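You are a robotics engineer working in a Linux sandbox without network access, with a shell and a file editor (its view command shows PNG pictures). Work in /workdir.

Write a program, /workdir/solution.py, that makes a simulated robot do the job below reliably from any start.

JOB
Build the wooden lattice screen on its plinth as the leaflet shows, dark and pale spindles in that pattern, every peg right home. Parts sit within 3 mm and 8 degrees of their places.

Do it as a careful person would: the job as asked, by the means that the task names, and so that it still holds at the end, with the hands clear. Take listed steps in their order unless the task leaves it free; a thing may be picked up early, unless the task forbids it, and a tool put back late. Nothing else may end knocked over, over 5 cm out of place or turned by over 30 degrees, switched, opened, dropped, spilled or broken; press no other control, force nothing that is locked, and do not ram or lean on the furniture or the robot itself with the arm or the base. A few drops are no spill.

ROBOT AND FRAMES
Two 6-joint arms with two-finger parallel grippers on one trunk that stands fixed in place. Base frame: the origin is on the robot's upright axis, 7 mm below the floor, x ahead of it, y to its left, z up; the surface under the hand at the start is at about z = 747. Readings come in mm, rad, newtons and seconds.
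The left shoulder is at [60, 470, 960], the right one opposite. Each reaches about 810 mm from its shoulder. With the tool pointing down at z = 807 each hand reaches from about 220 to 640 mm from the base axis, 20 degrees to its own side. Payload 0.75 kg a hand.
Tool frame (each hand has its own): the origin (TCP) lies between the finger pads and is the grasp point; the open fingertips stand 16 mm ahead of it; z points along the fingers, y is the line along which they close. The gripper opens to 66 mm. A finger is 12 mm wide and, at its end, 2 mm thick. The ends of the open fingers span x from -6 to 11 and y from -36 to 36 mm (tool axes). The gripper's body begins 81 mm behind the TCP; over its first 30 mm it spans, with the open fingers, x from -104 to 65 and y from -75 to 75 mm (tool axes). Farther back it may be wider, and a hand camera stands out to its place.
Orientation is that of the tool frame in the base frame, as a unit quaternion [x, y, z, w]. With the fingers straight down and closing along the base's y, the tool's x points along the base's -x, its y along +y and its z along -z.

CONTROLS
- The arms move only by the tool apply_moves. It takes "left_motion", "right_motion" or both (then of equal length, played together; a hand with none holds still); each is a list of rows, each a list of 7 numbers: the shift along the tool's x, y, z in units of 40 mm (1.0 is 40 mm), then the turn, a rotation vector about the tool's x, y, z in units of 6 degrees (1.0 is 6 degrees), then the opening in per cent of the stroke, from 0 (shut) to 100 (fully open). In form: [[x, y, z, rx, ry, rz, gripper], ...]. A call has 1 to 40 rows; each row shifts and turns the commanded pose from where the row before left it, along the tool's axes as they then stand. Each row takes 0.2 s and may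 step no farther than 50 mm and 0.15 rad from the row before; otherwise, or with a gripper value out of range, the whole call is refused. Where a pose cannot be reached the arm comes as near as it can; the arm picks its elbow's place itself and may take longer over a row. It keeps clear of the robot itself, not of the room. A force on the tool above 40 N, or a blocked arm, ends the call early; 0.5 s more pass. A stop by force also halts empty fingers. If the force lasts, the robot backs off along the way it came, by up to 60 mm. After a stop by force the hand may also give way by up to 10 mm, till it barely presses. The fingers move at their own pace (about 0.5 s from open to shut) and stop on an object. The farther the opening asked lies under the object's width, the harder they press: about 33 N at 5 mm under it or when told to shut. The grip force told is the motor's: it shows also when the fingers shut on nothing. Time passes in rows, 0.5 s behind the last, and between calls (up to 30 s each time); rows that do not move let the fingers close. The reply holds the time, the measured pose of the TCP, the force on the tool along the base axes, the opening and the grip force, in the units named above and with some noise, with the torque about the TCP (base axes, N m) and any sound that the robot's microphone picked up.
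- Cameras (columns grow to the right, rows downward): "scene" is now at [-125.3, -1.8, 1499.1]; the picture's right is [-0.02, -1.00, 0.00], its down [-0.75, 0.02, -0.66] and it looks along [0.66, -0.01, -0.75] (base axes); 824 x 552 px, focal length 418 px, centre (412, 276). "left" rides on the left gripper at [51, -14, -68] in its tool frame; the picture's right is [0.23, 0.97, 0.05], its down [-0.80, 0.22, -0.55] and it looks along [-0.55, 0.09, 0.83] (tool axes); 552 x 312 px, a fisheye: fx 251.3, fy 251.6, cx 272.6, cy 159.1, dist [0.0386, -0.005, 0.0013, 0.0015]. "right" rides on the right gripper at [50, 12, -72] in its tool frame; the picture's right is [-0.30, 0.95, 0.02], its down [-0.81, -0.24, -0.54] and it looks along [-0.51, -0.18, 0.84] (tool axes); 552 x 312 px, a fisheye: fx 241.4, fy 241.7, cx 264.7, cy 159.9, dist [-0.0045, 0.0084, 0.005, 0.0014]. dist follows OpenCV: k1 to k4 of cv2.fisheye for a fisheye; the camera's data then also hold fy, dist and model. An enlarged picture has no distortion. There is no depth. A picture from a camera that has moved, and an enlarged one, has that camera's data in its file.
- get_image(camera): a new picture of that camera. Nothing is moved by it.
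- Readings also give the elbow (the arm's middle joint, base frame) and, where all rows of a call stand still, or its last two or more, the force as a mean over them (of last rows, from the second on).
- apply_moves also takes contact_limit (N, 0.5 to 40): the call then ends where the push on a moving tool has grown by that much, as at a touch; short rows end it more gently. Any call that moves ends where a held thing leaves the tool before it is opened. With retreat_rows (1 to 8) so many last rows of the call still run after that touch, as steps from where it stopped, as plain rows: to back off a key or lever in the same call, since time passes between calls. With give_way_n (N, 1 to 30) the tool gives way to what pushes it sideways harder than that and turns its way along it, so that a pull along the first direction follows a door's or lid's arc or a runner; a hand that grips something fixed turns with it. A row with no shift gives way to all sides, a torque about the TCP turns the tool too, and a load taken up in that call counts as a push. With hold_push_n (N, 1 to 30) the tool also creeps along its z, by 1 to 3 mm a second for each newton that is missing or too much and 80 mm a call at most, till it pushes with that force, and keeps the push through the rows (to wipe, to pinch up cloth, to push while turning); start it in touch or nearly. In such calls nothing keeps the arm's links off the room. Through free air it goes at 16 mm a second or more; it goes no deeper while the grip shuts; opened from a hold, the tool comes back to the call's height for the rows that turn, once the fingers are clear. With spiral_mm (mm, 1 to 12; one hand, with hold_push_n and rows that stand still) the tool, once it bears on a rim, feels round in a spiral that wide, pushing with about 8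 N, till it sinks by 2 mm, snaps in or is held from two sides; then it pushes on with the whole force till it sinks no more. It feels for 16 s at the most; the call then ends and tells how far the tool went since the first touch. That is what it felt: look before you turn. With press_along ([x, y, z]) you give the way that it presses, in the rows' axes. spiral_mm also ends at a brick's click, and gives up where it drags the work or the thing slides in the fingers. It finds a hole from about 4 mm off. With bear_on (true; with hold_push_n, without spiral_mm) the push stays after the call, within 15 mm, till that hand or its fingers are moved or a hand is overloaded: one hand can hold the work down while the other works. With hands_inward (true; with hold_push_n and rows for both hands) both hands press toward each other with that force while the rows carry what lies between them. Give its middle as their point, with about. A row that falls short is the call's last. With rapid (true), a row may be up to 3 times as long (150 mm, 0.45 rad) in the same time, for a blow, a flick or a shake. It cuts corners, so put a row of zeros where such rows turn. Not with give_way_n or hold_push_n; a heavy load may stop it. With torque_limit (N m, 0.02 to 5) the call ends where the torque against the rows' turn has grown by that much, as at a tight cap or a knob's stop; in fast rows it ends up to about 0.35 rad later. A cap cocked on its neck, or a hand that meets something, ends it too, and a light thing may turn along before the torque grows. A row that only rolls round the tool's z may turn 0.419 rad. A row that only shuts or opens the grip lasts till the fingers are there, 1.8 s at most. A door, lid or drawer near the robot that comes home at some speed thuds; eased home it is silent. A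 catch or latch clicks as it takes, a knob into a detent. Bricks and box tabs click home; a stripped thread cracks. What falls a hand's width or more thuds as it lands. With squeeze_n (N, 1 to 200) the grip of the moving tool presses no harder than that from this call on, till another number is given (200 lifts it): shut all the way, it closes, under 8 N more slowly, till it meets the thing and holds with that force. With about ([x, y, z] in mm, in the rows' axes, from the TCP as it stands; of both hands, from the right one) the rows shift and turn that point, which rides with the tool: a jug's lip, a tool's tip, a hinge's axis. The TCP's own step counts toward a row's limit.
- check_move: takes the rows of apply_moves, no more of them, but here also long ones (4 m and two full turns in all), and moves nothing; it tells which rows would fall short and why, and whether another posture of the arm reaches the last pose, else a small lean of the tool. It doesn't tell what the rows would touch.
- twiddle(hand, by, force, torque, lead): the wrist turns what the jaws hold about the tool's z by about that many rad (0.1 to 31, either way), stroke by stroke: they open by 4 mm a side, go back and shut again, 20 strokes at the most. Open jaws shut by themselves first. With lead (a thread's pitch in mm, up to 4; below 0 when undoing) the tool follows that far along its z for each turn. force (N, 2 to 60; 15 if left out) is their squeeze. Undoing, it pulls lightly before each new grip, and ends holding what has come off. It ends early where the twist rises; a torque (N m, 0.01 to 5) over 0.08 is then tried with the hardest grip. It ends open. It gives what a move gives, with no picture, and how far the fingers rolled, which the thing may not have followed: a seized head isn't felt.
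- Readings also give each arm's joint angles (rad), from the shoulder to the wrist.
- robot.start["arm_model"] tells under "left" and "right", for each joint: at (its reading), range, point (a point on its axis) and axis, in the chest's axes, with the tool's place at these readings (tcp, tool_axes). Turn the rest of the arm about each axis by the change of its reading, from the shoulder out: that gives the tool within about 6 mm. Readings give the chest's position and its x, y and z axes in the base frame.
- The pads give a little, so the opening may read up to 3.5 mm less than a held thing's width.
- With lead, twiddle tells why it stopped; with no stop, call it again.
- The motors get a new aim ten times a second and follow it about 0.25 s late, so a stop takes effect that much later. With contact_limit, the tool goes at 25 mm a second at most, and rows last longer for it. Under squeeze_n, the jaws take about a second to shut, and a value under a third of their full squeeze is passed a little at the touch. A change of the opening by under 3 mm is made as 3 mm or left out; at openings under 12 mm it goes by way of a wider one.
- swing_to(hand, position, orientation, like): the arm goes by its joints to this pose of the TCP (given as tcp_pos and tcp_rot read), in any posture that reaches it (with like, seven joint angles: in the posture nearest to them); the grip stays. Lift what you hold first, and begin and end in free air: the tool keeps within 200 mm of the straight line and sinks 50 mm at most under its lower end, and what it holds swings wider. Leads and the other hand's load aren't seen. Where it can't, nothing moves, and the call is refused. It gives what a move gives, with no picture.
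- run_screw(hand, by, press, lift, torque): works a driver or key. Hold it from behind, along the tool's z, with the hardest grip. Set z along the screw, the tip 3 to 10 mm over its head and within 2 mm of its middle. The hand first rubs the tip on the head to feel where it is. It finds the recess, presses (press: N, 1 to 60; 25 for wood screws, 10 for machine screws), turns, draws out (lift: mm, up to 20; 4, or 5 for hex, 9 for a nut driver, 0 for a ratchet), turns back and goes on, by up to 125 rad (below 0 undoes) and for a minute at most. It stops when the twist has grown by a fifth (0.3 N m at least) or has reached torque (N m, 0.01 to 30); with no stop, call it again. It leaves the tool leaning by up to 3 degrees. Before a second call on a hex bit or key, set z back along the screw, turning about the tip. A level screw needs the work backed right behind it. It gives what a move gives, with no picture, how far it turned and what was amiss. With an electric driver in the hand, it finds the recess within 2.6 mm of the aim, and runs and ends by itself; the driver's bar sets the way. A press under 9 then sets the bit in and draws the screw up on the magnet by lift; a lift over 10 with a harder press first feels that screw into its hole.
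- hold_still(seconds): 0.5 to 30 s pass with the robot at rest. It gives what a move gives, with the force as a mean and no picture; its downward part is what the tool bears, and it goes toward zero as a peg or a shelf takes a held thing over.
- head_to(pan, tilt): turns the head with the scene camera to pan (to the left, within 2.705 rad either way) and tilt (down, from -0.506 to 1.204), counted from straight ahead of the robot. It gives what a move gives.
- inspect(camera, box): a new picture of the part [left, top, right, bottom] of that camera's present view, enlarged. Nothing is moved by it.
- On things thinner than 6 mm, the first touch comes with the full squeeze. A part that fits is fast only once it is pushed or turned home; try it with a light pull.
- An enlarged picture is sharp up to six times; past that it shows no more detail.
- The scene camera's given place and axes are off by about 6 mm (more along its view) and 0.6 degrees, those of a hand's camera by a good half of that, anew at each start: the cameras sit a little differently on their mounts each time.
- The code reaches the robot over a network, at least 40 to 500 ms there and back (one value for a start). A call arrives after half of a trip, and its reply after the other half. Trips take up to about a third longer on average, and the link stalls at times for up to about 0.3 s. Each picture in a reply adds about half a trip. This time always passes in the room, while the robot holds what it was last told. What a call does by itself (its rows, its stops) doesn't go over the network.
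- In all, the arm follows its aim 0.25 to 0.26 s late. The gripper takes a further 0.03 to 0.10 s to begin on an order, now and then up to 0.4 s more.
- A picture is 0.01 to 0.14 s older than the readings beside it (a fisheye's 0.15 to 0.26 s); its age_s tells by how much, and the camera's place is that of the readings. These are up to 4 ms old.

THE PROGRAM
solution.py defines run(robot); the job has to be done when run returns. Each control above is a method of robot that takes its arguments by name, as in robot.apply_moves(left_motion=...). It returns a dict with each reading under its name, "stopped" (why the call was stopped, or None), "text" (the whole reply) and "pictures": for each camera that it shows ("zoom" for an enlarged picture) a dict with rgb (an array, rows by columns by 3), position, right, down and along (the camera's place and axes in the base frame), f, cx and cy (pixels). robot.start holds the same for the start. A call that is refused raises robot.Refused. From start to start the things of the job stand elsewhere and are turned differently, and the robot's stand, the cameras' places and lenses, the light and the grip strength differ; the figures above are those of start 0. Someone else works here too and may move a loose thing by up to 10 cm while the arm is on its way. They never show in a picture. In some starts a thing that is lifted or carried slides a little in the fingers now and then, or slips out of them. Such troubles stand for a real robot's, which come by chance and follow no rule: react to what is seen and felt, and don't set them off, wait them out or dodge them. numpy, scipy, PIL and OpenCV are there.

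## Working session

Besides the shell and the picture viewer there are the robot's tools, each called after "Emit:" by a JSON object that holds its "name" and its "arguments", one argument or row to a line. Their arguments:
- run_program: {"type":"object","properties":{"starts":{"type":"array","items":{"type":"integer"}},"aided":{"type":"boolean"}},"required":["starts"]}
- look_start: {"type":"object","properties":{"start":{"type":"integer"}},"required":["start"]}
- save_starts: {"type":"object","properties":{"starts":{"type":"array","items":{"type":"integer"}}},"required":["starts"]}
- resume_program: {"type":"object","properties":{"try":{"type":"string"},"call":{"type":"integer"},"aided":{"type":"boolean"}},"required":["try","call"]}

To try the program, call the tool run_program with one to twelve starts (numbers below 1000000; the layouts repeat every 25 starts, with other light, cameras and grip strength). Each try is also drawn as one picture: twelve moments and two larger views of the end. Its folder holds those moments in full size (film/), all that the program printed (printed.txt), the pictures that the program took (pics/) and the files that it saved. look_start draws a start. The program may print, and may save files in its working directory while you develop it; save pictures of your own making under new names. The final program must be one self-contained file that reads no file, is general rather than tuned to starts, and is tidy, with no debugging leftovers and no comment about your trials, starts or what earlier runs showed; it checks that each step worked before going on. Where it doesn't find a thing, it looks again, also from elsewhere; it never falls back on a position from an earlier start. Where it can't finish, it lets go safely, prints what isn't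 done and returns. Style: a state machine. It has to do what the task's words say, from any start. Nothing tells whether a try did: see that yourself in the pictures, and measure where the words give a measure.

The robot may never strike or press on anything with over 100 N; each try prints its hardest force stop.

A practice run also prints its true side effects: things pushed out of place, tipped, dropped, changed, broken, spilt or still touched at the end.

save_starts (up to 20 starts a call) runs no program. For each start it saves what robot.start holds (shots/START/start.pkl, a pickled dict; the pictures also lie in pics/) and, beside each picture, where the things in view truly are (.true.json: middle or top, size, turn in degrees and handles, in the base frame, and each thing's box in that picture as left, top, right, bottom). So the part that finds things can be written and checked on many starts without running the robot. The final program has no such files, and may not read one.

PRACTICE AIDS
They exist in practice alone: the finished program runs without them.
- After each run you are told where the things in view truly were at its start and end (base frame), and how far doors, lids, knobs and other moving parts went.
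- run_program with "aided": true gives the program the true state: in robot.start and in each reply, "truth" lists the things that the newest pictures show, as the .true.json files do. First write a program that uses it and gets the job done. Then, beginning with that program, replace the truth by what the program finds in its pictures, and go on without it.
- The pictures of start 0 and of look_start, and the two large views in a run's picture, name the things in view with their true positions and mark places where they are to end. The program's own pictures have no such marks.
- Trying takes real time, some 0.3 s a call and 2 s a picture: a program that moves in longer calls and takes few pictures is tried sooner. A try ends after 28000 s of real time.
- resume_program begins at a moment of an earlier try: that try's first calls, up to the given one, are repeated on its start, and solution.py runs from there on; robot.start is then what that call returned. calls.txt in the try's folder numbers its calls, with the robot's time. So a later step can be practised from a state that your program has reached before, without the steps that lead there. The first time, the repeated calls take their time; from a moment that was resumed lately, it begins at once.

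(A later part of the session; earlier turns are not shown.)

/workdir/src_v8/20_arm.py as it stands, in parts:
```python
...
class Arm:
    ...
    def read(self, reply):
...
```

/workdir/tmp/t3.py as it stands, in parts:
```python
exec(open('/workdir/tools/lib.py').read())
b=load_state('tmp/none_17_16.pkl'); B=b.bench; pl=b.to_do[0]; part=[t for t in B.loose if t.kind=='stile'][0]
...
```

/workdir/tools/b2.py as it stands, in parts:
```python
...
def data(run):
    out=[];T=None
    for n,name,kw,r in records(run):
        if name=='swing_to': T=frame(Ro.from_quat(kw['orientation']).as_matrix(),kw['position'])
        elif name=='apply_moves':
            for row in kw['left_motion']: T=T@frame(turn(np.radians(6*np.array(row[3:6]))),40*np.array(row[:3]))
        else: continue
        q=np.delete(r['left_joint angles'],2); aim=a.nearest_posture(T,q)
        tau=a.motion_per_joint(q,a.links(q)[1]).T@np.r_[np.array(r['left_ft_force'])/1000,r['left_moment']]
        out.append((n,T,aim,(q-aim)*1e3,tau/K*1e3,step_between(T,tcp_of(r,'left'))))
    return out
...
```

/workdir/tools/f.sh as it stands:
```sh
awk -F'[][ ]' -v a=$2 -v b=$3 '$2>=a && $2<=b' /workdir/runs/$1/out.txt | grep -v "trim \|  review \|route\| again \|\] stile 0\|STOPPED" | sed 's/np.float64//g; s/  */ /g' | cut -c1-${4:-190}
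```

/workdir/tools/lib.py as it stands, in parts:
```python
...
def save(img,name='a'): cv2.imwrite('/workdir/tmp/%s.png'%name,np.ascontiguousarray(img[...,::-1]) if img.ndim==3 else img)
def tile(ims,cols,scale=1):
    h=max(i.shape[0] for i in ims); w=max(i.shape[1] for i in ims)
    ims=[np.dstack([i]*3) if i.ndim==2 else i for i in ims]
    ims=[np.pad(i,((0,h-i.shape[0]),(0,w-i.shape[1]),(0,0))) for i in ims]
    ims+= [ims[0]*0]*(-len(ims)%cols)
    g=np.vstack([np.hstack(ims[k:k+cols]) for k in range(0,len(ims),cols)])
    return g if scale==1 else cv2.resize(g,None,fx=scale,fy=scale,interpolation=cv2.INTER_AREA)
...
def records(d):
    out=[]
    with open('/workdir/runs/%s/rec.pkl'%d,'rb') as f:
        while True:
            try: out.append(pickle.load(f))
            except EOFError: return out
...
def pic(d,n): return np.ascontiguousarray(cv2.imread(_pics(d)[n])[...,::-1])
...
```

```bash
cd /workdir && for s in 49 67 70 3 22 48 46 59 56 54 64 60; do echo "== $s"; grep -E "SETBACK|AGAIN|REDIRECT|SEARCH|TEXT|RESULT|STRAIGHTEN" runs/035_start$s/out.txt | cut -c1-150 | head -40; tail -1 runs/035_start$s/out.txt | cut -c1-150; done
```

```text
== 49
[646 977s] SETBACK lift the stile does not sit in the fingers
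[665 1004s] REDIRECT [555.92 376.08 858.25] 0.7154598252429458
[667 1015s] SETBACK align the stile does not sit in the fingers
[686 1043s] REDIRECT [555.92 376.08 858.25] 0.6770559519723728
[688 1053s] SETBACK align the stile does not sit in the fingers
[707 1082s] REDIRECT [555.92 376.08 858.25] 0.6713987749697116
[709 1092s] SETBACK align the stile does not sit in the fingers
[728 1117s] REDIRECT [555.92 376.08 858.25] 0.6662575347355773
[730 1128s] SETBACK align the stile does not sit in the fingers
[747 1146s] REDIRECT [555.92 376.08 858.25] 0.7152639766482473
[749 1156s] SETBACK align the stile does not sit in the fingers
[766 1174s] REDIRECT [555.92 376.08 858.25] 0.7730426019408865
[768 1184s] SETBACK align the stile does not sit in the fingers
[785 1203s] REDIRECT [555.92 376.08 858.25] 0.8846254864786751
[787 1213s] SETBACK align the stile does not sit in the fingers
[804 1231s] REDIRECT [555.92 376.08 858.25] 0.8777587785651852
[806 1242s] SETBACK align the stile does not sit in the fingers
[823 1260s] REDIRECT [555.92 376.08 858.25] 0.9032567342075317
[825 1270s] SETBACK align the stile does not sit in the fingers
[833 1291s] TEXT heard: thud, thud
[834 1293s] real 2074 s, cpu 165 s
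== 67
[400 545s] TEXT heard: thud
[446 601s] SETBACK review parts have left their places
[632 821s] SEARCH 0 pale spindle
[674 876s] SEARCH 1 pale spindle
[719 988s] SEARCH 2 pale spindle
[757 1060s] SEARCH 3 pale spindle
[800 1158s] SEARCH 4 pale spindle
[842 1234s] SEARCH 5 pale spindle
[884 1328s] SEARCH 6 pale spindle
[884 1328s] real 1987 s, cpu 276 s
== 70
[444 720s] TEXT stopped in row 6 (right hand): the held thing left the tool; the commanded pose is now the measured one
[444 720s] SETBACK lift the bar does not sit in the fingers
[845 1375s] AGAIN 1
[862 1395s] AGAIN 2
[878 1414s] AGAIN 3
[894 1433s] AGAIN 4
[912 1454s] AGAIN 5
[928 1472s] AGAIN 6
[928 1472s] SETBACK try_again the stile does not go home
[947 1505s] REDIRECT [ 483.42 -454.83  855.93] 0.26907073278049604
[966 1538s] AGAIN 8
[966 1538s] SETBACK try_again the stile does not go home
[984 1561s] REDIRECT [ 483.57 -454.81  855.93] 0.31446153055714454
[1002 1592s] AGAIN 10
[1002 1592s] SETBACK try_again the stile does not go home
[1020 1615s] REDIRECT [ 483.79 -454.79  855.93] 0.3555328852808326
[1045 1654s] AGAIN 12
[1045 1654s] SETBACK try_again the stile does not go home
[1063 1677s] REDIRECT [ 483.69 -454.68  855.93] 0.39456920263240886
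[1248 1943s] real 3084 s, cpu 181 s
== 3
[149 235s] RESULT bar 0 [(np.float64(0.01), array([442.  , -58.64, 752.18])), (np.float64(1.56), array([352.03, -55.14, 752.61]))]
[204 327s] RESULT bar 1 [(np.float64(0.01), array([442.  , -58.64, 752.18])), (np.float64(0.02), array([350.86, -69.95, 752.71]))]
[254 390s] RESULT crest 0 [(np.float64(1.49), array([ 455.63, -271.73,  753.22]))]
[305 467s] RESULT crest 1 [(np.float64(0.01), array([ 456.01, -274.52,  768.07]))]
[364 557s] RESULT rail 0 [(np.float64(0.0), array([427.02,  52.53, 751.66]))]
[364 557s] real 829 s, cpu 100 s
== 22
[145 221s] RESULT bar 0 [(np.float64(0.01), array([275.49, -33.18, 759.9 ])), (np.float64(1.57), array([ 380.88, -194.24,  760.02]))]
[201 309s] RESULT bar 1 [(np.float64(0.01), array([275.49, -33.18, 759.9 ])), (np.float64(0.0), array([ 380.84, -197.07,  759.96]))]
[260 392s] RESULT crest 0 [(np.float64(1.44), array([352.6 , -26.63, 760.51]))]
[260 392s] RESULT no plan crest
[260 392s] RESULT no topple plan rail
[260 392s] real 731 s, cpu 94 s
== 48
[243 334s] SETBACK approach the bar is no longer where it was
[576 761s] SEARCH 0 pale spindle
[618 825s] SEARCH 1 pale spindle
[663 938s] SEARCH 2 pale spindle
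[701 1007s] SEARCH 3 pale spindle
[808 1206s] SEARCH 0 dark spindle
[1186 1691s] real 2720 s, cpu 308 s
== 46
[852 1095s] real 1988 s, cpu 117 s
== 59
[939 1498s] real 2475 s, cpu 137 s
== 56
[426 616s] SETBACK approach the bar is no longer where it was
[955 1292s] real 2187 s, cpu 143 s
== 54
[713 1141s] AGAIN 1
[924 1428s] real 2426 s, cpu 118 s
== 64
[838 1064s] real 1944 s, cpu 120 s
== 60
[633 840s] REDIRECT [424.63  19.5  771.42] 0.5167128672090617
[727 946s] AGAIN 1
[952 1206s] real 2236 s, cpu 161 s
```

```bash
cd /workdir && sh tools/f.sh 035_start49 630 690 230; sh tools/f.sh 035_start49 823 840 230
```

```text
[632 958s] sway 0.52 [-0.23 0.05 -0.39 1.73 0.36 -1.35]
[632 958s] JOB 15 stile left cost 1.1 ((0, 0, 142), -36, 180, 0.0, 0) from [555.87 376.14 857.69] to [500.43 134.55 864.44] [-0.06 0.47 1.51 0.69 1.13 1.47] [0.46 0.49 1.47 0.65 0.91 1.85]
[637 965s] refit [(101, 0.76), (135, 0.75)] [ 0.15 0.12 0.36 0.08 0.03 -0.19] err [-0.5 -0.45 -0.4 ]
[641 971s] at part [ 0.73 0.24 0.49 0.24 -0.1 0.05]
[642 972s] shut 23.1 23.752675561819203
[645 974s] refit [(76, 0.74), (126, 0.65)] [ 0.17 0.25 0.28 0.3 -0.34 0.28] err [-0.59 -0.42 -0.12]
[646 977s] SETBACK lift the stile does not sit in the fingers
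[660 988s] sway 0.52 [-0.5 0.27 -1.17 1.36 0.55 -1.3 ]
[661 988s] askew stile 0.48 0.85 [ -0.99 2.4 -1.02 -12.01 7.4 -1.39]
[662 988s] askew stile 0.35 0.79 [ -1. -0.07 -6.2 -11.6 12.53 -6.88]
[662 988s] missing {'stile': 1}
[665 1004s] held [(0.37), (0.21), (0.29), (0.2), (0.29), (0.26), (0.25)] [-3.31 -0.86 -1.8 0.05 4.69 -0.53]
[665 1004s] REDIRECT [555.92 376.08 858.25] 0.7154598252429458
[667 1015s] SETBACK align the stile does not sit in the fingers
[681 1027s] sway 0.52 [-0.78 0.22 -0.9 1.41 0.56 -1.17]
[682 1027s] askew stile 0.47 0.93 [ -0.57 3.15 1.8 -15.16 6.69 1.23]
[683 1027s] askew stile 0.36 0.83 [ -0.36 -1.18 -1.29 -16.61 5.29 -2.07]
[683 1027s] missing {'stile': 1}
[686 1043s] held [(0.54), (0.27), (0.27), (0.22), (0.28), (0.26), (0.23)] [ 7.35 0.49 4.47 1.07 -1.89 -0.69]
[686 1043s] REDIRECT [555.92 376.08 858.25] 0.6770559519723728
[688 1053s] SETBACK align the stile does not sit in the fingers
[823 1260s] held [(0.68)] [-2.24 -0.35 -1.78 0.16 0.5 -0.07]
[823 1260s] REDIRECT [555.92 376.08 858.25] 0.9032567342075317
[825 1270s] SETBACK align the stile does not sit in the fingers
[833 1291s] TEXT heard: thud, thud
[834 1293s] real 2074 s, cpu 165 s
```

```bash
cd /workdir && cat src/70_planning.py
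```

```text
# ---------------------------------------------------------------- planning

FAR = 32.0
PINCH = frame(position=(3, 0, 10))
JOINT_SPARE = np.array([0.1, 0.1, 0.18, 0.15, 0.15, 0.15])
HALF_TURNS = np.array([np.diag((x, y, x * y, 1.0)) for x, y in ((1, 1), (-1, -1), (1, -1), (-1, 1))])
TWINS = {"spindle": np.array([frame(about_z(k * np.pi / 18)) @ flip for k in range(36) for flip in HALF_TURNS[::2]]),
         "bar": HALF_TURNS, "rail": HALF_TURNS, "crest": HALF_TURNS[:2], "stile": HALF_TURNS[:1]}


def nearest_twin(thing, pose):
    """Of the poses that look the same as a thing's, the one nearest to a pose."""
    if thing.kind == "spindle":
        axis = thing.pose[:3, 2] * np.sign(thing.pose[:3, 2] @ pose[:3, 2])
        across = np.cross(pose[:3, 2], axis)
        return frame(turn(unit(across) * np.arcsin(min(norm(across), 1))) @ pose[:3, :3], thing.pose[:3, 3])
    return max((thing.pose @ twin for twin in TWINS[thing.kind]), key=lambda twin: (twin * pose)[:3, :3].sum())


def ends_of(shape):
    """The two ends of a shape's longest axis."""
    low, high = shape.skin.min(0), shape.skin.max(0)
    return (low + high) / 2 + np.outer([-0.5, 0.5], (high - low) * (high - low == (high - low).max()))


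def misfit(place, pose):
    """How far the two ends of a part at a pose are from where its place wants them."""
    return carry(pose, ends_of(place.shape)) - carry(nearest_twin(place, pose), ends_of(place.shape))


@functools.lru_cache(maxsize=None)
def gripper_balls(opening):
    """Balls (middle and radius) that cover the gripper, in the tool frame."""
    roots = [(0, side * (opening / 2 + 13), -55, 25, 13, 17) for side in (-1, 1)]
    balls = [(*point, 9.0) for point in box_points(np.vstack([GRIPPER_BOXES[:4], roots]) - [0, 0, 0, 5, 5, 5], 18)]
    for back in (1, 5, 10, 16, 23, 31, 40, 50, 61, 73):
        radius = 1 + 0.155 * back
        for x, side in itertools.product(np.linspace(-1.5 - 0.3 * back, 8 + 0.08 * back, 4), (-1, 1)):
            balls.append((x, side * (opening / 2 + 0.1 * back + radius), 17 - back, radius))
    return np.array(balls + [(0, 0, -160, 44), (0, 0, -200, 48)])


def tool_balls(arm, load):
    """Balls that cover a gripper and the points of its load, in the tool frame."""
    return np.vstack([gripper_balls(round(arm.opening)), np.c_[load, np.full(len(load), 2.0)]])


def carry_balls(pose, balls):
    return np.c_[carry(pose, balls[:, :3]), balls[:, 3]]


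def arm_balls(arm, q, riding):
    """Balls that cover the forearm and those that ride with the tool, in the base frame."""
    elbow, wrist, _, tool = arm.links(q)
    return np.vstack([carry_balls(tool, riding), np.c_[np.linspace(wrist, elbow, 8), np.full(8, 42)]])


class Obstacles:
    """Things as boxes, rounded for spindles, that an arm keeps clear of."""

    def __init__(self, things):
        self.axes = np.float32([thing.pose[:3, :3] for thing in things for _ in thing.shape.boxes])
        self.middles = np.float32(np.vstack([carry(thing.pose, thing.shape.boxes[:, :3]) for thing in things]))
        self.halves = np.float32(np.vstack([thing.shape.boxes[:, 3:] for thing in things]))
        round_ones = np.float32([thing.kind == "spindle" for thing in things for _ in thing.shape.boxes])
        self.rounding = 0.75 * round_ones * self.halves.min(1)
        extents = (np.abs(self.axes) * self.halves[:, None]).sum(2) + FAR
        self.lows, self.highs = self.middles - extents, self.middles + extents

    def distances(self, points, which):
        """How far points, given as columns, lie outside some of the boxes."""
        rounding = self.rounding[which, None]
        inner = self.axes[which].transpose(0, 2, 1) @ (points - self.middles[which, :, None])
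        x, y, z = beyond = (np.abs(inner) - (self.halves[which] - rounding)[..., None]).transpose(1, 0, 2)
        return np.sqrt(sum(np.maximum(beyond, 0) ** 2)) + np.minimum(np.maximum(np.maximum(x, y), z), 0) - rounding

    def clearance(self, balls):
        """The least gap between some balls and the boxes, up to FAR."""
        bunches = np.resize(np.float32(balls), (len(balls) // 32 + 1, 32, 4)).transpose(0, 2, 1).copy()
        bunches[-1] = balls[np.arange(-32, 0) % len(balls)].T
        points, radii = bunches[:, :3], bunches[:, 3:]
        near = ((points - radii).min(2)[:, None] < self.highs) & ((points + radii).max(2)[:, None] > self.lows)
        bunch, box = np.nonzero(near.all(2))
        return (self.distances(points[bunch], box) - radii[bunch, 0]).min(initial=FAR)


class Hold:
    """A way to hold a part: the tool's pose in the part's frame. A skew turns the fingers off the part's faces."""

    def __init__(self, tool, width, cost=0.0, skew=(0, 0, 0)):
        self.square = tool
        self.tool = tool @ PINCH @ frame(turn(np.radians(skew))) @ inverse(PINCH)
        self.width, self.cost, self.skewed = width, cost, any(skew)


def holds_for(part):
    """The ways in which a part may be held."""
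    kind, shape = part.kind, part.shape

    def hold(point, width, lean, cost, yaw=0.0, short=0.0, skew=(0, 0, 0)):
        """The tool leans (degrees) from the part's -z, in a plane turned about z by yaw, and stops short by so much."""
        axes = about_x(QUARTER * part.toppled) @ about_z(yaw) @ about_y(np.radians(180 - lean))
        pinch = frame(axes, shape.scale * np.array(point))
        made = Hold(pinch @ inverse(shifted(PINCH, short * UP)), shape.scale * width, cost, skew)
        made.name = (point, lean, round(np.degrees(yaw)), short, sum(skew))  # DEV
        return made

    if kind == "spindle":
        return [hold((0, 0, 0), 20.8, lean, ((abs(lean) - 35) / 40) ** 2 + 0.5 * (lean < 0) + cost, 0, short, (0, 0, skew))
                for short, skew, cost in ((0, 0, 0), (4, 0, 1.5), (3, -25, 3), (3, 25, 3))
                for lean in (0, 12, 24, 33, 40, 46, 52, 60, 70, 85, -15, -30, -45, -60, -80) if abs(lean) > 1.5 * abs(skew)]
    if kind == "stile":
        return [hold((0, 0, z), 24, lean, ((lean + 15) / 60) ** 2 + (lean > 10) + k % 2, QUARTER * k)
                for z in (142, 105) for k in range(4) for lean in (0, 20, 35, 50, 70, -12, -24, -36, -50, -65, -80)
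                if k % 2 == 0 or abs(lean) >= 45]
    width, points = {"bar": (20, [(x, 11) for x in COLUMNS]), "rail": (24, [(x, 11) for x in range(-100, 101, 20)]),
                     "crest": (14, [(0, 35), (-12, 31), (12, 31), (-54, 27), (54, 27), (-96, 21), (96, 21)])}[kind]
    if part.toppled:
        width, points = {"bar": (20, [(x, 10) for x in COLUMNS]), "rail": (18, [(x, 9) for x in (-52, 0, 52)]),
                         "crest": (51.5, [(0, 25.75)])}[kind]
    return [hold((x, 0, z), width, lean, (x / 55) ** 2 + (lean / 60) ** 2 + abs(skew) / 5, skew=(skew, 0, 0))
            for x, z in points for lean in (0, 12, 22, 30, 36, 42, 50, 60, 70, -15, -30, -45, -60) for skew in (0, -12, 12, -24, 24)]


def awkwardness(q):
    """The cost of a posture: the elbow should be bent, and the wrist bent and not wound up."""
    if q is None or (q < JOINT_LOW + JOINT_SPARE).any() or (q > JOINT_HIGH - JOINT_SPARE).any():
        return np.inf
    return (max(1.3 - q[2], 0) / 0.35) ** 2 + (max(0.45 - abs(q[4]), 0) / 0.17) ** 2 + 0.08 * (q[3] ** 2 + q[5] ** 2)


def tightness(room):
    """The cost of having only so much room."""
    return 3 * np.exp((2 - room) / 4) if room > 1 else np.inf


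class Stance:
    """An arm at a part, with the fingers open round it, and the postures by which hand and part come and go."""

    def __init__(self, arm, thing, hold, twin):
        self.arm, self.thing, self.hold = arm, thing, hold
        self.relative = twin @ hold.tool
        self.tool = thing.pose @ self.relative
        self.joints = arm.reach(self.tool)
        self.cost = awkwardness(self.joints)
        if self.cost == np.inf:
            return
        if thing.kind == "stile" and thing.pose[2, 2] > 0.7:
            self.way_out = -64 * self.tool[:3, 2]
        else:
            self.way_out = 52 * unit(UP - self.tool[2, 1] * self.tool[:3, 1] - 0.3 * self.tool[:3, 2])
        self.hover = self.nearby(shifted(self.tool, self.way_out))
        self.cost = max(self.cost, awkwardness(self.hover)) + 3 * self.tool[2, 1] ** 2

    def nearby(self, tool):
        """The posture at a tool pose close by, or None if the wrist would have to flip or straighten on the way."""
        q, turned = self.arm.reach(tool, self.joints), norm(step_between(self.tool, tool)[3:])
        same_bend = q is not None and q[4] * np.sign(self.joints[4]) > 0.15
        return q if same_bend and np.abs(q - self.joints).max() < 0.75 + turned else None

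    def crowding(self, obstacles):
        """Chooses how far the fingers open and from where the part comes. Returns the cost of the little room."""
        options = []
        for play, graze, cost in ((14, 0, 0.0), (8, 0, 1.2), (8, 3.5, 3.0)):
            balls = gripper_balls(round(self.hold.width + play)).copy()
            balls[:, 3] += self.thing.margin * (balls[:, 2] < -20) - graze * (balls[:, 2] > 0)
            balls = arm_balls(self.arm, self.joints, balls)
            room = FAR
            for share in np.linspace(0, 1, 5):
                if room > 1:
                    room = min(room, obstacles.clearance(balls + np.r_[share * self.way_out, 0]))
            options.append((cost + tightness(room), self.hold.width + play))
            if min(options)[0] < cost + 1.2:
                break
        cost, self.opening = min(options)
        if cost == np.inf:
            return cost
        shut, wide, leads = gripper_balls(round(self.hold.width)), gripper_balls(60), []
        for k, q in enumerate(self.nearby(pose @ self.relative) for pose in self.thing.lead_ins):
            room = 0 if q is None else obstacles.clearance(arm_balls(self.arm, q, shut))
            leads.append(0.5 * awkwardness(q) + tightness(room) + 2 * (k // 2))
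        self.lead_in = int(np.argmin(leads))
        own = Obstacles([self.thing]).clearance(carry_balls(self.tool, wide))
        return cost + min(leads) + 0.7 * tightness(own)


def best_stance(arm, thing, hold, obstacles, shunned=()):
    """The cheapest stance at a part with a hold, or None. Those near a shunned tool pose cost more."""
    if hold.skewed and isinstance(thing, Place) and (thing.pegged or thing.roll > 0.3):
        return None
    tools = thing.pose @ TWINS[thing.kind] @ hold.tool
    likely = ((tools[:, 2, 2] < 0.15) & (np.abs(tools[:, 2, 1]) < 0.65 + 0.4 * thing.roll)
              & (norm(tools[:, :3, 3] - HAND * tools[:, :3, 2] - arm.shoulder) < 580))
    best, limit, stances = None, np.inf, [Stance(arm, thing, hold, twin) for twin in TWINS[thing.kind][likely]]
    for stance, tool in itertools.product(stances, shunned):
        stance.cost += 3 * np.exp(-norm(step_between(stance.tool, tool) / np.repeat([25, 0.7], 3)))
    for stance in sorted(stances, key=lambda stance: stance.cost):
        if stance.cost + 0.3 < limit:
            stance.cost += stance.crowding(obstacles)
            if stance.cost < limit:
                best, limit = stance, stance.cost
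    return best


def open_places(part, mat, arms, things, count):
    """Places on the mat where a part may be set down for a while, near the arms and clear of the things.

    There are up to so many for each way in which the part may rest. A toppled one is set on an edge, to tip upright.
    """
    if part.kind == "spindle":
        ways = [np.eye(3)] * 3 + [about_z(k * np.pi / 3) @ about_y(QUARTER) for k in range(3)]
    elif part.kind == "stile":
        ways = [about_z(k * np.pi / 4) @ about_x(roll) @ about_y(-QUARTER) for k in range(8) for roll in (-QUARTER, 0, QUARTER)]
    elif part.toppled:
        ways = [about_z(k * np.pi / 6) @ about_x(TIPPING[part.kind]) for k in range(12)] * 2
    else:
        ways = [about_z(k * np.pi / 8) for k in range(8)]
    spots = np.array([(u, v, 4.0 * part.toppled) for u in range(-230, 50, 15) for v in range(-360, 361, 15)])
    spots = spots[np.argsort(sum((norm(carry(mat.pose, spots) - arm.shoulder) - 400) ** 4 for arm in arms))]
    obstacles, chosen = Obstacles([thing for thing in things if thing.middle[2] > mat.z and thing is not part]), []
    for way in ways * count:
        rest = resting(part.shape, way)
        spines = spots[:, None] + np.linspace(*carry(rest, ends_of(part.shape)), 12)
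        points = carry(mat.pose, spines)
        room = obstacles.distances(np.float32(points.reshape(-1, 3).T), slice(None)).min(0).reshape(len(spots), -1).min(1)
        room *= (np.abs(spines[..., :2]) < mat.HALF - 20).all((1, 2)) & (points[..., 0].min(1) > 240)
        for spot in spots[room > np.clip(room.max() - 4, 25, 37)]:
            if all(other is not way or norm(spot - taken) > 70 for other, taken in chosen):
                chosen.append((way, spot))
                break
    return [Place(part.kind, part.shape, part.tone, mat, shifted(resting(part.shape, way), spot)) for way, spot in chosen]


class Transfer:
    """The first leg of the cheapest way by which the arms bring one of some parts to one of some places."""

    def __init__(self, arms, parts, places, things, shunned):
        holds = sorted(holds_for(parts[0]), key=lambda hold: hold.cost)
        self.grips, self.parts, self.onward = list(itertools.product(holds, arms)), parts, {}
        self.things, self.shunned, self.obstacles, self.stances = things, shunned, {}, {}
        self.cost, self.take, self.give = np.inf, None, None
        self.add_goals(dict.fromkeys(places, 0.0))

    def add_goals(self, onward):
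        """Tries more places, each with the cost of going on from there."""
        self.onward |= onward
        for goal, part in itertools.product(sorted(onward, key=onward.get), self.parts):
            cost, take, give = self.leg(part, goal, self.cost - onward[goal])
            if take is not None:
                self.cost, self.take, self.give = cost + onward[goal], take, give

    def add_stops(self, stops):
        """Tries stops at which the part is set down, to be taken on by another hold or the other arm."""
        onward = {}
        for stop, goal in itertools.product(stops, sorted(self.onward, key=self.onward.get)):
            spent = self.onward[goal] + stop.risk
            cost, give, _ = self.leg(goal, stop, onward.get(stop, self.cost - 0.5) - spent)
            if give is not None:
                onward[stop] = cost + spent
        self.add_goals(onward)

    def stance(self, thing, hold, arm):
        if thing not in self.obstacles:
            self.obstacles[thing] = Obstacles([other for other in self.things if [other] not in ([thing], self.parts)])
        if (thing, hold, arm) not in self.stances:
            self.stances[thing, hold, arm] = best_stance(arm, thing, hold, self.obstacles[thing], self.shunned)
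        return self.stances[thing, hold, arm]

    def leg(self, one, other, limit):
        """The cost of the cheapest grip that serves at two things, and its stances there, if it is under the limit."""
        best = (limit, None, None)
        for hold, arm in self.grips:
            first = hold.cost < best[0] and self.stance(one, hold, arm)
            second = first and hold.cost + first.cost < best[0] and self.stance(other, hold, arm)
            if second and hold.cost + first.cost + second.cost < best[0]:
                best = (hold.cost + first.cost + second.cost, first, second)
        return best


def route(arm, goal, obstacles, riding):
    """Postures by which an arm swings to a goal, raised at the shoulder as far as the obstacles demand."""
    ends = (tuple(arm.joints), tuple(goal))
    places = [arm_balls(arm, q, riding) for q in ends]
    rooms = [obstacles.clearance(balls) for balls in places]

    @functools.lru_cache(maxsize=None)
    def risk(start, end):
        """The cost of the room that is lacking on the way from one posture to another."""
        change, share, total = np.subtract(end, start), 0.0, 0.0
        length = np.abs(change) @ [600, 600, 450, 200, 200, 120]
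        while share < 1 and total < 200 and length > 0:
            balls = arm_balls(arm, start + share * change, riding)
            room = obstacles.clearance(balls)
            wanted = min(28, *(least - 2 + 0.25 * norm(balls - place).mean() for least, place in zip(rooms, places)))
            step = max(room, 8)
            total += max(np.exp(-room / 8) - np.exp(-wanted / 8), 0) * step
            share += step / length
        return total

    @functools.lru_cache(maxsize=None)
    def raised(end, steps):
        """A posture above an end, to the side from which it is best come at."""
        options = [tuple(end + 0.09 * steps * np.array([side, -1, 0, 0, 0, 0])) for side in (0, -0.4, 0.4)]
        return options[0] if risk(end, options[0]) < 1 else min(options, key=lambda q: risk(end, q))

    best, best_cost = None, np.inf
    for up, down in sorted(itertools.product((0, 1, 2, 3, 5, 7, 9), repeat=2), key=sum):
        cost = up + down + (up > 0) + (down > 0)
        if cost < best_cost:
            first, last = raised(ends[0], up), raised(ends[1], down)
            for leg in ((ends[0], first), (ends[1], last), (first, last)):
                cost += risk(*leg) if cost < best_cost else 0
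        if cost < best_cost:
            best, best_cost = [first] * (up > 0) + [last] * (down > 0) + [ends[1]], cost
    log("route", len(best), best_cost)
    return np.array(best)
```

```bash
cd /workdir && cat tools/lib.py | head -80; cat src/20_arm.py
```

```text
# exec this: gives all of src + dev in the caller's globals
import glob
for _f in sorted(glob.glob('/workdir/%s/*.py'%__import__('os').environ.get('SRC','src')))+['/workdir/exp/dev.py']:
    exec(compile(open(_f).read(),_f,'exec'),globals())
def save(img,name='a'): cv2.imwrite('/workdir/tmp/%s.png'%name,np.ascontiguousarray(img[...,::-1]) if img.ndim==3 else img)
def tile(ims,cols,scale=1):
    h=max(i.shape[0] for i in ims); w=max(i.shape[1] for i in ims)
    ims=[np.dstack([i]*3) if i.ndim==2 else i for i in ims]
    ims=[np.pad(i,((0,h-i.shape[0]),(0,w-i.shape[1]),(0,0))) for i in ims]
    ims+= [ims[0]*0]*(-len(ims)%cols)
    g=np.vstack([np.hstack(ims[k:k+cols]) for k in range(0,len(ims),cols)])
    return g if scale==1 else cv2.resize(g,None,fx=scale,fy=scale,interpolation=cv2.INTER_AREA)
def gamma(im,g=0.6): return (255*(im/255.)**g).astype(np.uint8)
def rectify(v,origin,ex,ey,xr,yr,res,grid=10,g=0.7):
    xs=np.arange(xr[0],xr[1],res); ys=np.arange(yr[0],yr[1],res)
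    P=origin+xs[None,:,None]*ex+ys[:,None,None]*ey
    im=gamma(cv2.remap(v.rgb,v.project(P).astype(np.float32),None,cv2.INTER_CUBIC),g).copy()
    o=im.copy()
    for x in np.arange(np.ceil(xr[0]/grid)*grid,xr[1],grid):
        c=int(round((x-xr[0])/res)); cv2.line(o,(c,0),(c,len(ys)),(0,255,255) if x else (255,0,0),1)
    for y in np.arange(np.ceil(yr[0]/grid)*grid,yr[1],grid):
        c=int(round((y-yr[0])/res)); cv2.line(o,(0,c),(len(xs),c),(0,255,255) if y else (255,0,0),1)
    im=cv2.addWeighted(im,.7,o,.3,0)
    st=grid*(1 if grid/res>=28 else 2)
    for x in np.arange(np.ceil(xr[0]/st)*st,xr[1],st): cv2.putText(im,'%d'%x,(int((x-xr[0])/res)+1,10),0,.35,(255,255,0))
    for y in np.arange(np.ceil(yr[0]/st)*st,yr[1],st): cv2.putText(im,'%d'%y,(0,int((y-yr[0])/res)-1),0,.35,(255,255,0))
    return im
def records(d):
    out=[]
    with open('/workdir/runs/%s/rec.pkl'%d,'rb') as f:
        while True:
            try: out.append(pickle.load(f))
            except EOFError: return out
def tcp_of(r,side):
    x,y,z,w=unit(r[side+'_tcp_rot']); return frame(turn(unit([x,y,z])*2*np.arctan2(norm([x,y,z]),w)),r[side+'_tcp_pos'])
def truth_of(d,last=True):
    th={}
    for r in records(d):
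        if isinstance(r[3],dict):
            for t in r[3].get('truth',[]) or []: th[(t['name'],tuple(t['centre']))]=t
    return list(th.values())
def crop(v,p,r,size=200,im=None):
    c=v.project(p); k=size/(2*r*v.f/norm(p-v.eye)); M=np.array([[k,0,size/2-k*c[0]],[0,k,size/2-k*c[1]]])
    return cv2.warpAffine(v.rgb if im is None else im,M,(size,size),flags=cv2.INTER_CUBIC)
@functools.lru_cache(maxsize=None)
def _pics(d):
    fs=sorted(glob.glob('/workdir/runs/%s/pics/*_zoom.png'%d),key=lambda f:int(os.path.basename(f).split('_')[0]))
    ns=[r[0] for r in records(d) if r[1]=='inspect' and isinstance(r[3],dict)]
    return dict(zip(ns,fs[len(fs)-len(ns):]))
def pic(d,n): return np.ascontiguousarray(cv2.imread(_pics(d)[n])[...,::-1])
def views_of(d,B,lo,hi):
    out=[]
    for n,name,kw,r in records(d):
        if isinstance(r,dict) and 'left_tcp_pos' in r and n<=hi:
            for a in B.arms: a.read(r)
        if name=='inspect' and lo<=n<=hi:
            p=dict(r['pictures']['zoom']); p['rgb']=pic(d,n); o={'scene':B.head,'left':B.arms[0],'right':B.arms[1]}[kw['camera']]; v=View(p,o); v.n=n; out.append(v)
    return out
# ---------------------------------------------------------------- arms

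UPPER_ARM = np.array([59.55, 0.0, 300.0])
FOREARM = 300.0
HAND = 200.0
STROKE = 66.0
JOINT_LOW = np.array([-3.0, -1.75, 0.62, -2.95, -1.72, -2.95])
JOINT_HIGH = np.array([3.0, 1.17, 2.85, 2.95, 2.08, 2.95])
JOINT_JERK = np.array([1.2, 2.0, 2.0, 0.7, 0.7, 1.0]) * 1e-3
JOINT_STIFFNESS = np.array([43, 265, 227, 78, 37, 10.4]) * 1e3
BIAS_GAIN = np.array([0.4, 0.8, 0.8, 0.3, 0.3, 0.3])
GRIPPER_BOXES = np.array([(0, 0, -85, 20, 76, 15), (-5, 0, -107, 33, 20, 28), (-76, 0, -111, 39, 21, 29),
                          (52, 0, -80, 13, 26, 12), (0, 0, -178, 36, 36, 43)], float)


class Arm:
    """One arm with its gripper and camera. Its angles and poses are true ones: readings plus offsets."""

    def __init__(self, robot, side):
        self.robot = robot
        self.side = side
        self.sign = -1.0 if side == "left" else 1.0
        self.shoulder = np.array([60.0, -470.0 * self.sign, 960.0])
        self.offsets = np.zeros(6)
        self.mount_error = np.zeros(6)
        self.lens = robot.start["pictures"][side]
        self.read(robot.start)
        self.read_mount = inverse(self.tool_at(self.read_joints)) @ camera_pose(self.lens)
        self.aim = self.read_joints.copy()
        self.bias = np.zeros(6)
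        self.grip = STROKE

    # kinematics

    def links(self, q):
        """The elbow, the wrist, the six joint axes and the tool's pose."""
        waist = about_z(self.sign * q[0])
        upper = waist @ about_y(q[1])
        fore = upper @ about_y(q[2])
        rolled = fore @ about_z(self.sign * q[3])
        tool = rolled @ about_y(q[4]) @ about_z(self.sign * q[5])
        elbow = self.shoulder + upper @ UPPER_ARM
        wrist = elbow + FOREARM * fore[:, 2]
        axes = np.array([self.sign * UP, waist[:, 1], waist[:, 1], self.sign * fore[:, 2], rolled[:, 1],
                         self.sign * tool[:, 2]])
        return elbow, wrist, axes, frame(tool, wrist + HAND * tool[:, 2])

    def tool_at(self, q):
        return self.links(q)[3]

    def motion_per_joint(self, q, point):
        """How a point that rides with the tool shifts and turns with each joint."""
        elbow, wrist, axes, _ = self.links(q)
        pivots = np.array([self.shoulder, self.shoulder, elbow, wrist, wrist, wrist])
        return np.vstack([np.cross(axes, point - pivots).T, axes.T])

    def postures(self, pose):
        """The joint angles that give a tool pose, with the wrist either way round."""
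        wrist = pose[:3, 3] - HAND * pose[:3, 2] - self.shoulder
        upper, kink = np.hypot(UPPER_ARM[0], UPPER_ARM[2]), np.arctan2(UPPER_ARM[0], UPPER_ARM[2])
        cosine = (wrist @ wrist - upper ** 2 - FOREARM ** 2) / (2 * upper * FOREARM)
        bend = np.arccos(min(max(cosine, -1.0), 1.0))
        lean = (np.arctan2(np.hypot(wrist[0], wrist[1]), wrist[2])
                - np.arctan2(FOREARM * np.sin(bend), upper + FOREARM * np.cos(bend)))
        rest = (about_z(heading(wrist)) @ about_y(lean + bend)).T @ pose[:3, :3]
        q = np.array([self.sign * heading(wrist), lean - kink, bend + kink, self.sign * heading(rest[:, 2]),
                      np.arctan2(np.hypot(rest[0, 2], rest[1, 2]), rest[2, 2]),
                      self.sign * np.arctan2(rest[2, 1], -rest[2, 0])])
        return q, np.array([*q[:3], wrap(q[3] + np.pi), -q[4], wrap(q[5] + np.pi)])

    def nearest_posture(self, pose, near):
        return min(self.postures(pose), key=lambda q: np.abs(q - near).sum())

    def reach(self, pose, near=(0, 0, 0, 0, 3, 0)):
        """The joint angles within their ranges that give a tool pose, or None."""
        usable = [q for q in self.postures(pose) if (q > JOINT_LOW).all() and (q < JOINT_HIGH).all()]
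        return min(usable, key=lambda q: np.abs(q - near).sum(), default=None)

    # readings

    def read(self, reply):
        x, y, z, w = unit(reply[self.side + "_tcp_rot"])
        pose = frame(turn(unit([x, y, z]) * 2 * np.arctan2(norm([x, y, z]), w)), reply[self.side + "_tcp_pos"])
        self.read_joints = self.nearest_posture(pose, np.delete(reply[self.side + "_joint angles"], 2))
        self.opening = float(reply[self.side + "_opening"])
        self.force = np.array(reply.get(self.side + "_mean force", reply[self.side + "_ft_force"]))
        self.stopped = reply["stopped"]
        self.report = reply["text"]

    @property
    def joints(self):
        return self.read_joints + self.offsets

    @property
    def pose(self):
        return self.tool_at(self.joints)

    @property
    def empty(self):
        """Whether the fingers have shut on nothing."""
        return self.opening < 3

    @property
    def mount(self):
        return nudged(self.read_mount, self.mount_error)

    @property
    def blinds(self):
        return finger_planes(self.pose, self.opening, 0.6)

    @property
    def solids(self):
        elbow, wrist, axes, tool = self.links(self.joints)
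        limbs = [box_planes(frame(np.c_[np.cross(axes[1], unit(end - start)), axes[1], unit(end - start)], start),
                            np.array([(0, 0, 150, 30, 34, 175)])) for start, end in ((self.shoulder, elbow), (elbow, wrist))]
        return np.vstack([finger_planes(tool, self.opening, 1.5), box_planes(tool, GRIPPER_BOXES, 2), *limbs])

    def joints_behind(self, read_camera):
        """The joint readings that belong to a camera pose as read."""
        return self.nearest_posture(read_camera @ inverse(self.read_mount), self.read_joints)

    def true_camera(self, read_camera):
        return self.tool_at(self.joints_behind(read_camera) + self.offsets) @ self.mount

    def look(self, point=None, radius=None):
        """An enlarged view of what lies within radius of a point, or else the widest one."""
        self.read(self.robot.hold_still(seconds=0.5))
        size = np.array(self.lens["rgb"].shape[1::-1])
        middle, half = np.array([self.lens["cx"], 0.0]), 0.44 * size[1]
        if point is not None:
            seen = local(self.pose @ self.mount, point)
            angle = np.arctan2(norm(seen[:2]), seen[2])
            middle = np.array([self.lens["cx"], self.lens["cy"]]) + self.lens["f"] * angle * unit(seen[:2])
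            half = np.clip(self.lens["f"] * np.arctan(radius / norm(seen)), size[0] / 12, half)
        middle = np.clip(middle, half, size - half)
        box = [int(round(v)) for v in (*(middle - half), *(middle + half))]
        view = View(self.robot.inspect(camera=self.side, box=box)["pictures"]["zoom"], self)
        view.read_joints = self.joints_behind(view.read_pose)
        return view

    # motion

    def lag(self, q, way):
        """How far the joints come to rest from their aim after moving this way: sag and friction."""
        elbow, wrist, axes, tool = self.links(q)
        hand = 3.1 * (tool[:3, 3] - wrist)
        fore = hand + 11.2 * (wrist - elbow)
        whole = fore + 19.4 * (elbow - self.shoulder)
        loads = (np.cross(axes, UP) * [whole, whole, fore, hand, hand, hand]).sum(1) / 1000
        sag = np.array([0, 1.5, 1, 0, 0, 0]) + loads * [0, 2.6, 2.1, 17, 8, 0]
        friction = np.array([2.0, 4.6 + 1.42 * loads[1], 6.1, 1.8, 2.8, 2.2])
        return (sag - way * friction) * 1e-3

    def swing(self, q, stride=1.6):
        """Goes evenly by the joints, through free air. Only within a stride is the way left to the robot."""
        if np.abs(q - self.joints).max() > stride:
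            self.follow([q + 0.1 * unit(self.joints - q)])
            if self.stopped:
                return
        aim = q - self.offsets - self.lag(q, np.tanh((q - self.joints) / 0.004))
        pose = self.tool_at(aim)
        try:
            reply = self.robot.swing_to(hand=self.side, position=pose[:3, 3].tolist(),
                                        orientation=quaternion(pose[:3, :3]), like=np.insert(aim, 2, 0).tolist())
        except self.robot.Refused:
            self.follow([q])
        else:
            self.aim, self.bias = aim, np.zeros(6)
            self.read(reply)

    def rows_to(self, aims):
        rows, before = [], self.aim
        for aim in aims:
            change = aim - before
            count = int(max(np.abs(change[:3]).sum() / 0.07, np.abs(change).sum() / 0.145)) + 1
            poses = [self.tool_at(before + change * k / count) for k in range(count + 1)]
            for start, end in zip(poses, poses[1:]):
                step = inverse(start) @ end
                rows.append([*map(float, step[:3, 3] / 40), *map(float, np.degrees(turn_of(step[:3, :3])) / 6),
                             float(100 * self.grip / STROKE)])
            before = aim
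        return rows

    def play(self, aims):
        rows = self.rows_to(aims)
        self.aim = aims[-1]
        for first in range(0, len(rows), 40):
            self.read(self.robot.apply_moves(**{self.side + "_motion": rows[first:first + 40]}))
            if self.stopped:
                self.aim, self.bias = self.read_joints - self.lag(self.joints, 0), np.zeros(6)
                break

    def follow(self, path, free=True):
        """Passes through joint postures, aiming past each by what the joints will lag. In free air it learns from the miss."""
        aims, before = [], self.joints
        for q in path:
            way = np.tanh((q - before) / 0.001)
            if not aims and len(path) > 1:
                aims.append(before - self.offsets - self.lag(before, 0.8 * way) - self.bias)
            aims.append(q - self.offsets - self.lag(q, way) - self.bias)
            before = q
        self.play(aims)
        if free and not self.stopped:
            self.bias += BIAS_GAIN * np.abs(way) * np.clip(self.joints - before, -0.008, 0.008)

    def line(self, start, goal, step, near):
        """Joint postures along the straight line between two poses, or None where it leaves the reach."""
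        change = step_between(start, goal)
        count = int(max(norm(change[:3]) / step, norm(change[3:]) / (0.005 * step))) + 1
        path = []
        for k in range(1, count + 1):
            q = self.reach(nudged(start, change * k / count), near)
            if q is None or np.abs(q - near).max() > 0.03 * step + 0.1:
                return None
            path.append(q)
            near = q
        return path

    def glide(self, goal, step=12.0, free=True):
        """Moves the tool along a straight line, by so many mm a row."""
        path = self.line(self.pose, goal, step, self.joints)
        if path is None:
            raise Setback("a straight move leaves the arm's reach")
        self.follow(path, free)

    def press(self, point, forces):
        """Lets a point that rides with the tool bear on something with one force after another."""
        torques = np.array(forces) @ self.motion_per_joint(self.joints, point)[:3]
        self.play([self.read_joints - self.lag(self.joints, np.tanh(torque / 50)) - self.bias + torque / JOINT_STIFFNESS
                   for torque in torques])

    def settle(self, goal, tip, slack, tries=5):
        """Trims the pose of a tip that rides with the tool, with those joints whose jerk costs least. Returns the miss."""
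        for attempt in range(tries + 1):
            now = self.pose @ tip
            miss = step_between(now, goal @ tip) / slack
            if norm(miss) < 1.4 or attempt == tries:
                return miss * slack
            effect = self.motion_per_joint(self.joints, now[:3, 3]) / np.array(slack)[:, None]
            best, best_cost = None, np.inf
            for used in itertools.product((0.0, 1.0), repeat=6):
                part = effect * used
                change = np.linalg.solve(part.T @ part + 100 * np.eye(6), part.T @ miss)
                cost = norm(part @ change - miss) ** 2 + ((part * JOINT_JERK) ** 2).sum()
                if any(used) and cost < best_cost:
                    best, best_cost = change, cost
            log("    trim", deg6(miss * slack), best * 1000)
            self.follow([self.joints + best])

        self.grip = float(np.clip(opening, 0, STROKE))
        self.play([self.aim])

    def leaning(self, position, lean, veer=0.0, roll=0.0):
        """Joint angles with the tool at a place, or as near as it gets, pointing down and leaning outward.

        In degrees, veer turns the lean and roll the tool.
        """
        for k in range(40):
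            way = heading(position - self.shoulder) + self.sign * np.radians(veer) * 0.9 ** k
            axes = about_z(way) @ about_y(np.radians(180 - lean - 3 * k)) @ about_z(self.sign * np.radians(roll))
            q = self.reach(frame(axes, position + 10 * k * unit((self.shoulder - position) * [1, 1, 0])))
            if q is not None and q[2] > 0.8:
                return q
        raise Setback("a place is out of reach")

    def vantages(self, eye, point):
        """The joint angles that put the camera at a place and show a point clear of the fingers, easiest first."""
        along = unit(point - eye)
        right = unit(np.cross(along, [1.0, 0.1, 0.0]))
        axes = np.c_[right, np.cross(along, right), along]
        found = [self.reach(frame(axes @ about_z(roll) @ turn([-0.15, 0, 0]), eye) @ inverse(self.mount))
                 for roll in np.radians(np.arange(0, 360, 15))]
        found = [q for q in found if q is not None and q[2] > 0.8 and self.tool_at(q)[2, 2] < -0.6]
        return sorted(found, key=lambda q: abs(q[3]) + 0.5 * abs(q[5]) + 2 * self.tool_at(q)[2, 2])

    @property
    def rest(self):
        return self.leaning(self.shoulder + [190, 0, 150], 0)
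```

```bash
cd /workdir && cat > tmp/t.py <<'E'
exec(open('/workdir/tools/lib.py').read())
d='035_start49'
ims=[]
for n,name,kw,r in records(d):
    if isinstance(r,dict) and (640<=n<=650 or n in(664,665,666,667,685,686) or n>=820):
        print(n,name,kw.get('camera',''),r.get('left_opening'),r.get('left_finger_force'),r.get('left_tcp_pos'),r.get('left_ft_force'),r.get('stopped'))
        if name=='inspect': ims.append(cv2.putText(cv2.resize(pic(d,n),(400,400)),str(n),(5,20),0,.7,(255,255,0)))
save(tile(ims,4))
E
python3 tmp/t.py
```

```text
640 apply_moves  38.1 0.0 [552.4, 388.9, 920.1] [0.8, 0.4, 4.4] None
641 apply_moves  38.1 0.1 [551.9, 386.5, 919.3] [-2.8, 0.3, -1.8] None
642 apply_moves  23.1 28.0 [552.0, 386.5, 919.3] [-0.9, 0.0, 0.2] None
643 hold_still  23.1 28.0 [552.0, 386.5, 919.3] [-1.9, 0.2, 0.0] None
644 inspect left None None None None None
645 inspect scene None None None None None
646 apply_moves  3.4 27.5 [551.5, 386.6, 961.2] [2.7, 0.6, -6.8] None
647 apply_moves  3.4 27.8 [551.6, 386.4, 996.2] [3.0, -0.2, -6.1] None
648 apply_moves  3.4 27.9 [549.0, 405.1, 1000.8] [3.8, 0.4, -7.0] None
649 apply_moves  3.4 27.7 [262.4, 463.3, 1107.7] [6.8, 0.4, 4.2] None
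650 swing_to  3.4 27.5 [246.6, 468.6, 1108.2] [7.1, -0.5, 3.1] None
664 inspect left None None None None None
665 inspect scene None None None None None
666 apply_moves  3.1 28.0 [547.5, 388.8, 957.5] [-8.6, 2.7, 3.4] None
667 swing_to  3.1 27.4 [558.2, 380.6, 957.1] [-5.9, 1.3, 9.2] None
685 inspect left None None None None None
686 inspect scene None None None None None
820 inspect scene None None None None None
821 hold_still  3.1 27.7 [246.9, 468.3, 1108.7] [6.6, -0.7, 4.1] None
822 inspect left None None None None None
823 inspect scene None None None None None
824 apply_moves  3.1 28.1 [550.6, 383.2, 970.6] [-11.3, 3.1, -1.2] None
825 swing_to  3.1 28.2 [560.1, 373.7, 960.1] [-11.8, 4.1, -1.2] None
826 apply_moves  3.1 27.6 [560.5, 373.2, 993.9] [2.9, -1.2, -6.8] None
827 apply_moves  3.1 28.0 [561.1, 372.9, 998.0] [2.4, -1.8, -7.4] None
828 apply_moves  3.1 27.7 [548.2, 384.8, 1000.8] [15.1, 1.2, 0.1] None
829 swing_to  3.1 27.8 [549.6, 385.8, 1002.7] [15.0, 1.5, 0.0] None
830 swing_to  3.1 27.8 [551.3, 385.7, 960.0] [-10.6, -1.3, -1.9] None
831 apply_moves  3.1 28.0 [561.8, 395.5, 944.9] [3.1, 4.7, 24.4] None
832 apply_moves  38.1 0.0 [553.0, 386.4, 920.1] [0.2, 0.1, 4.5] None
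833 apply_moves  38.1 0.3 [542.7, 422.3, 972.5] [2.5, -1.4, -5.4] None
834 swing_to  38.1 0.0 [247.2, 468.2, 1108.6] [5.3, 0.2, 3.5] None
```

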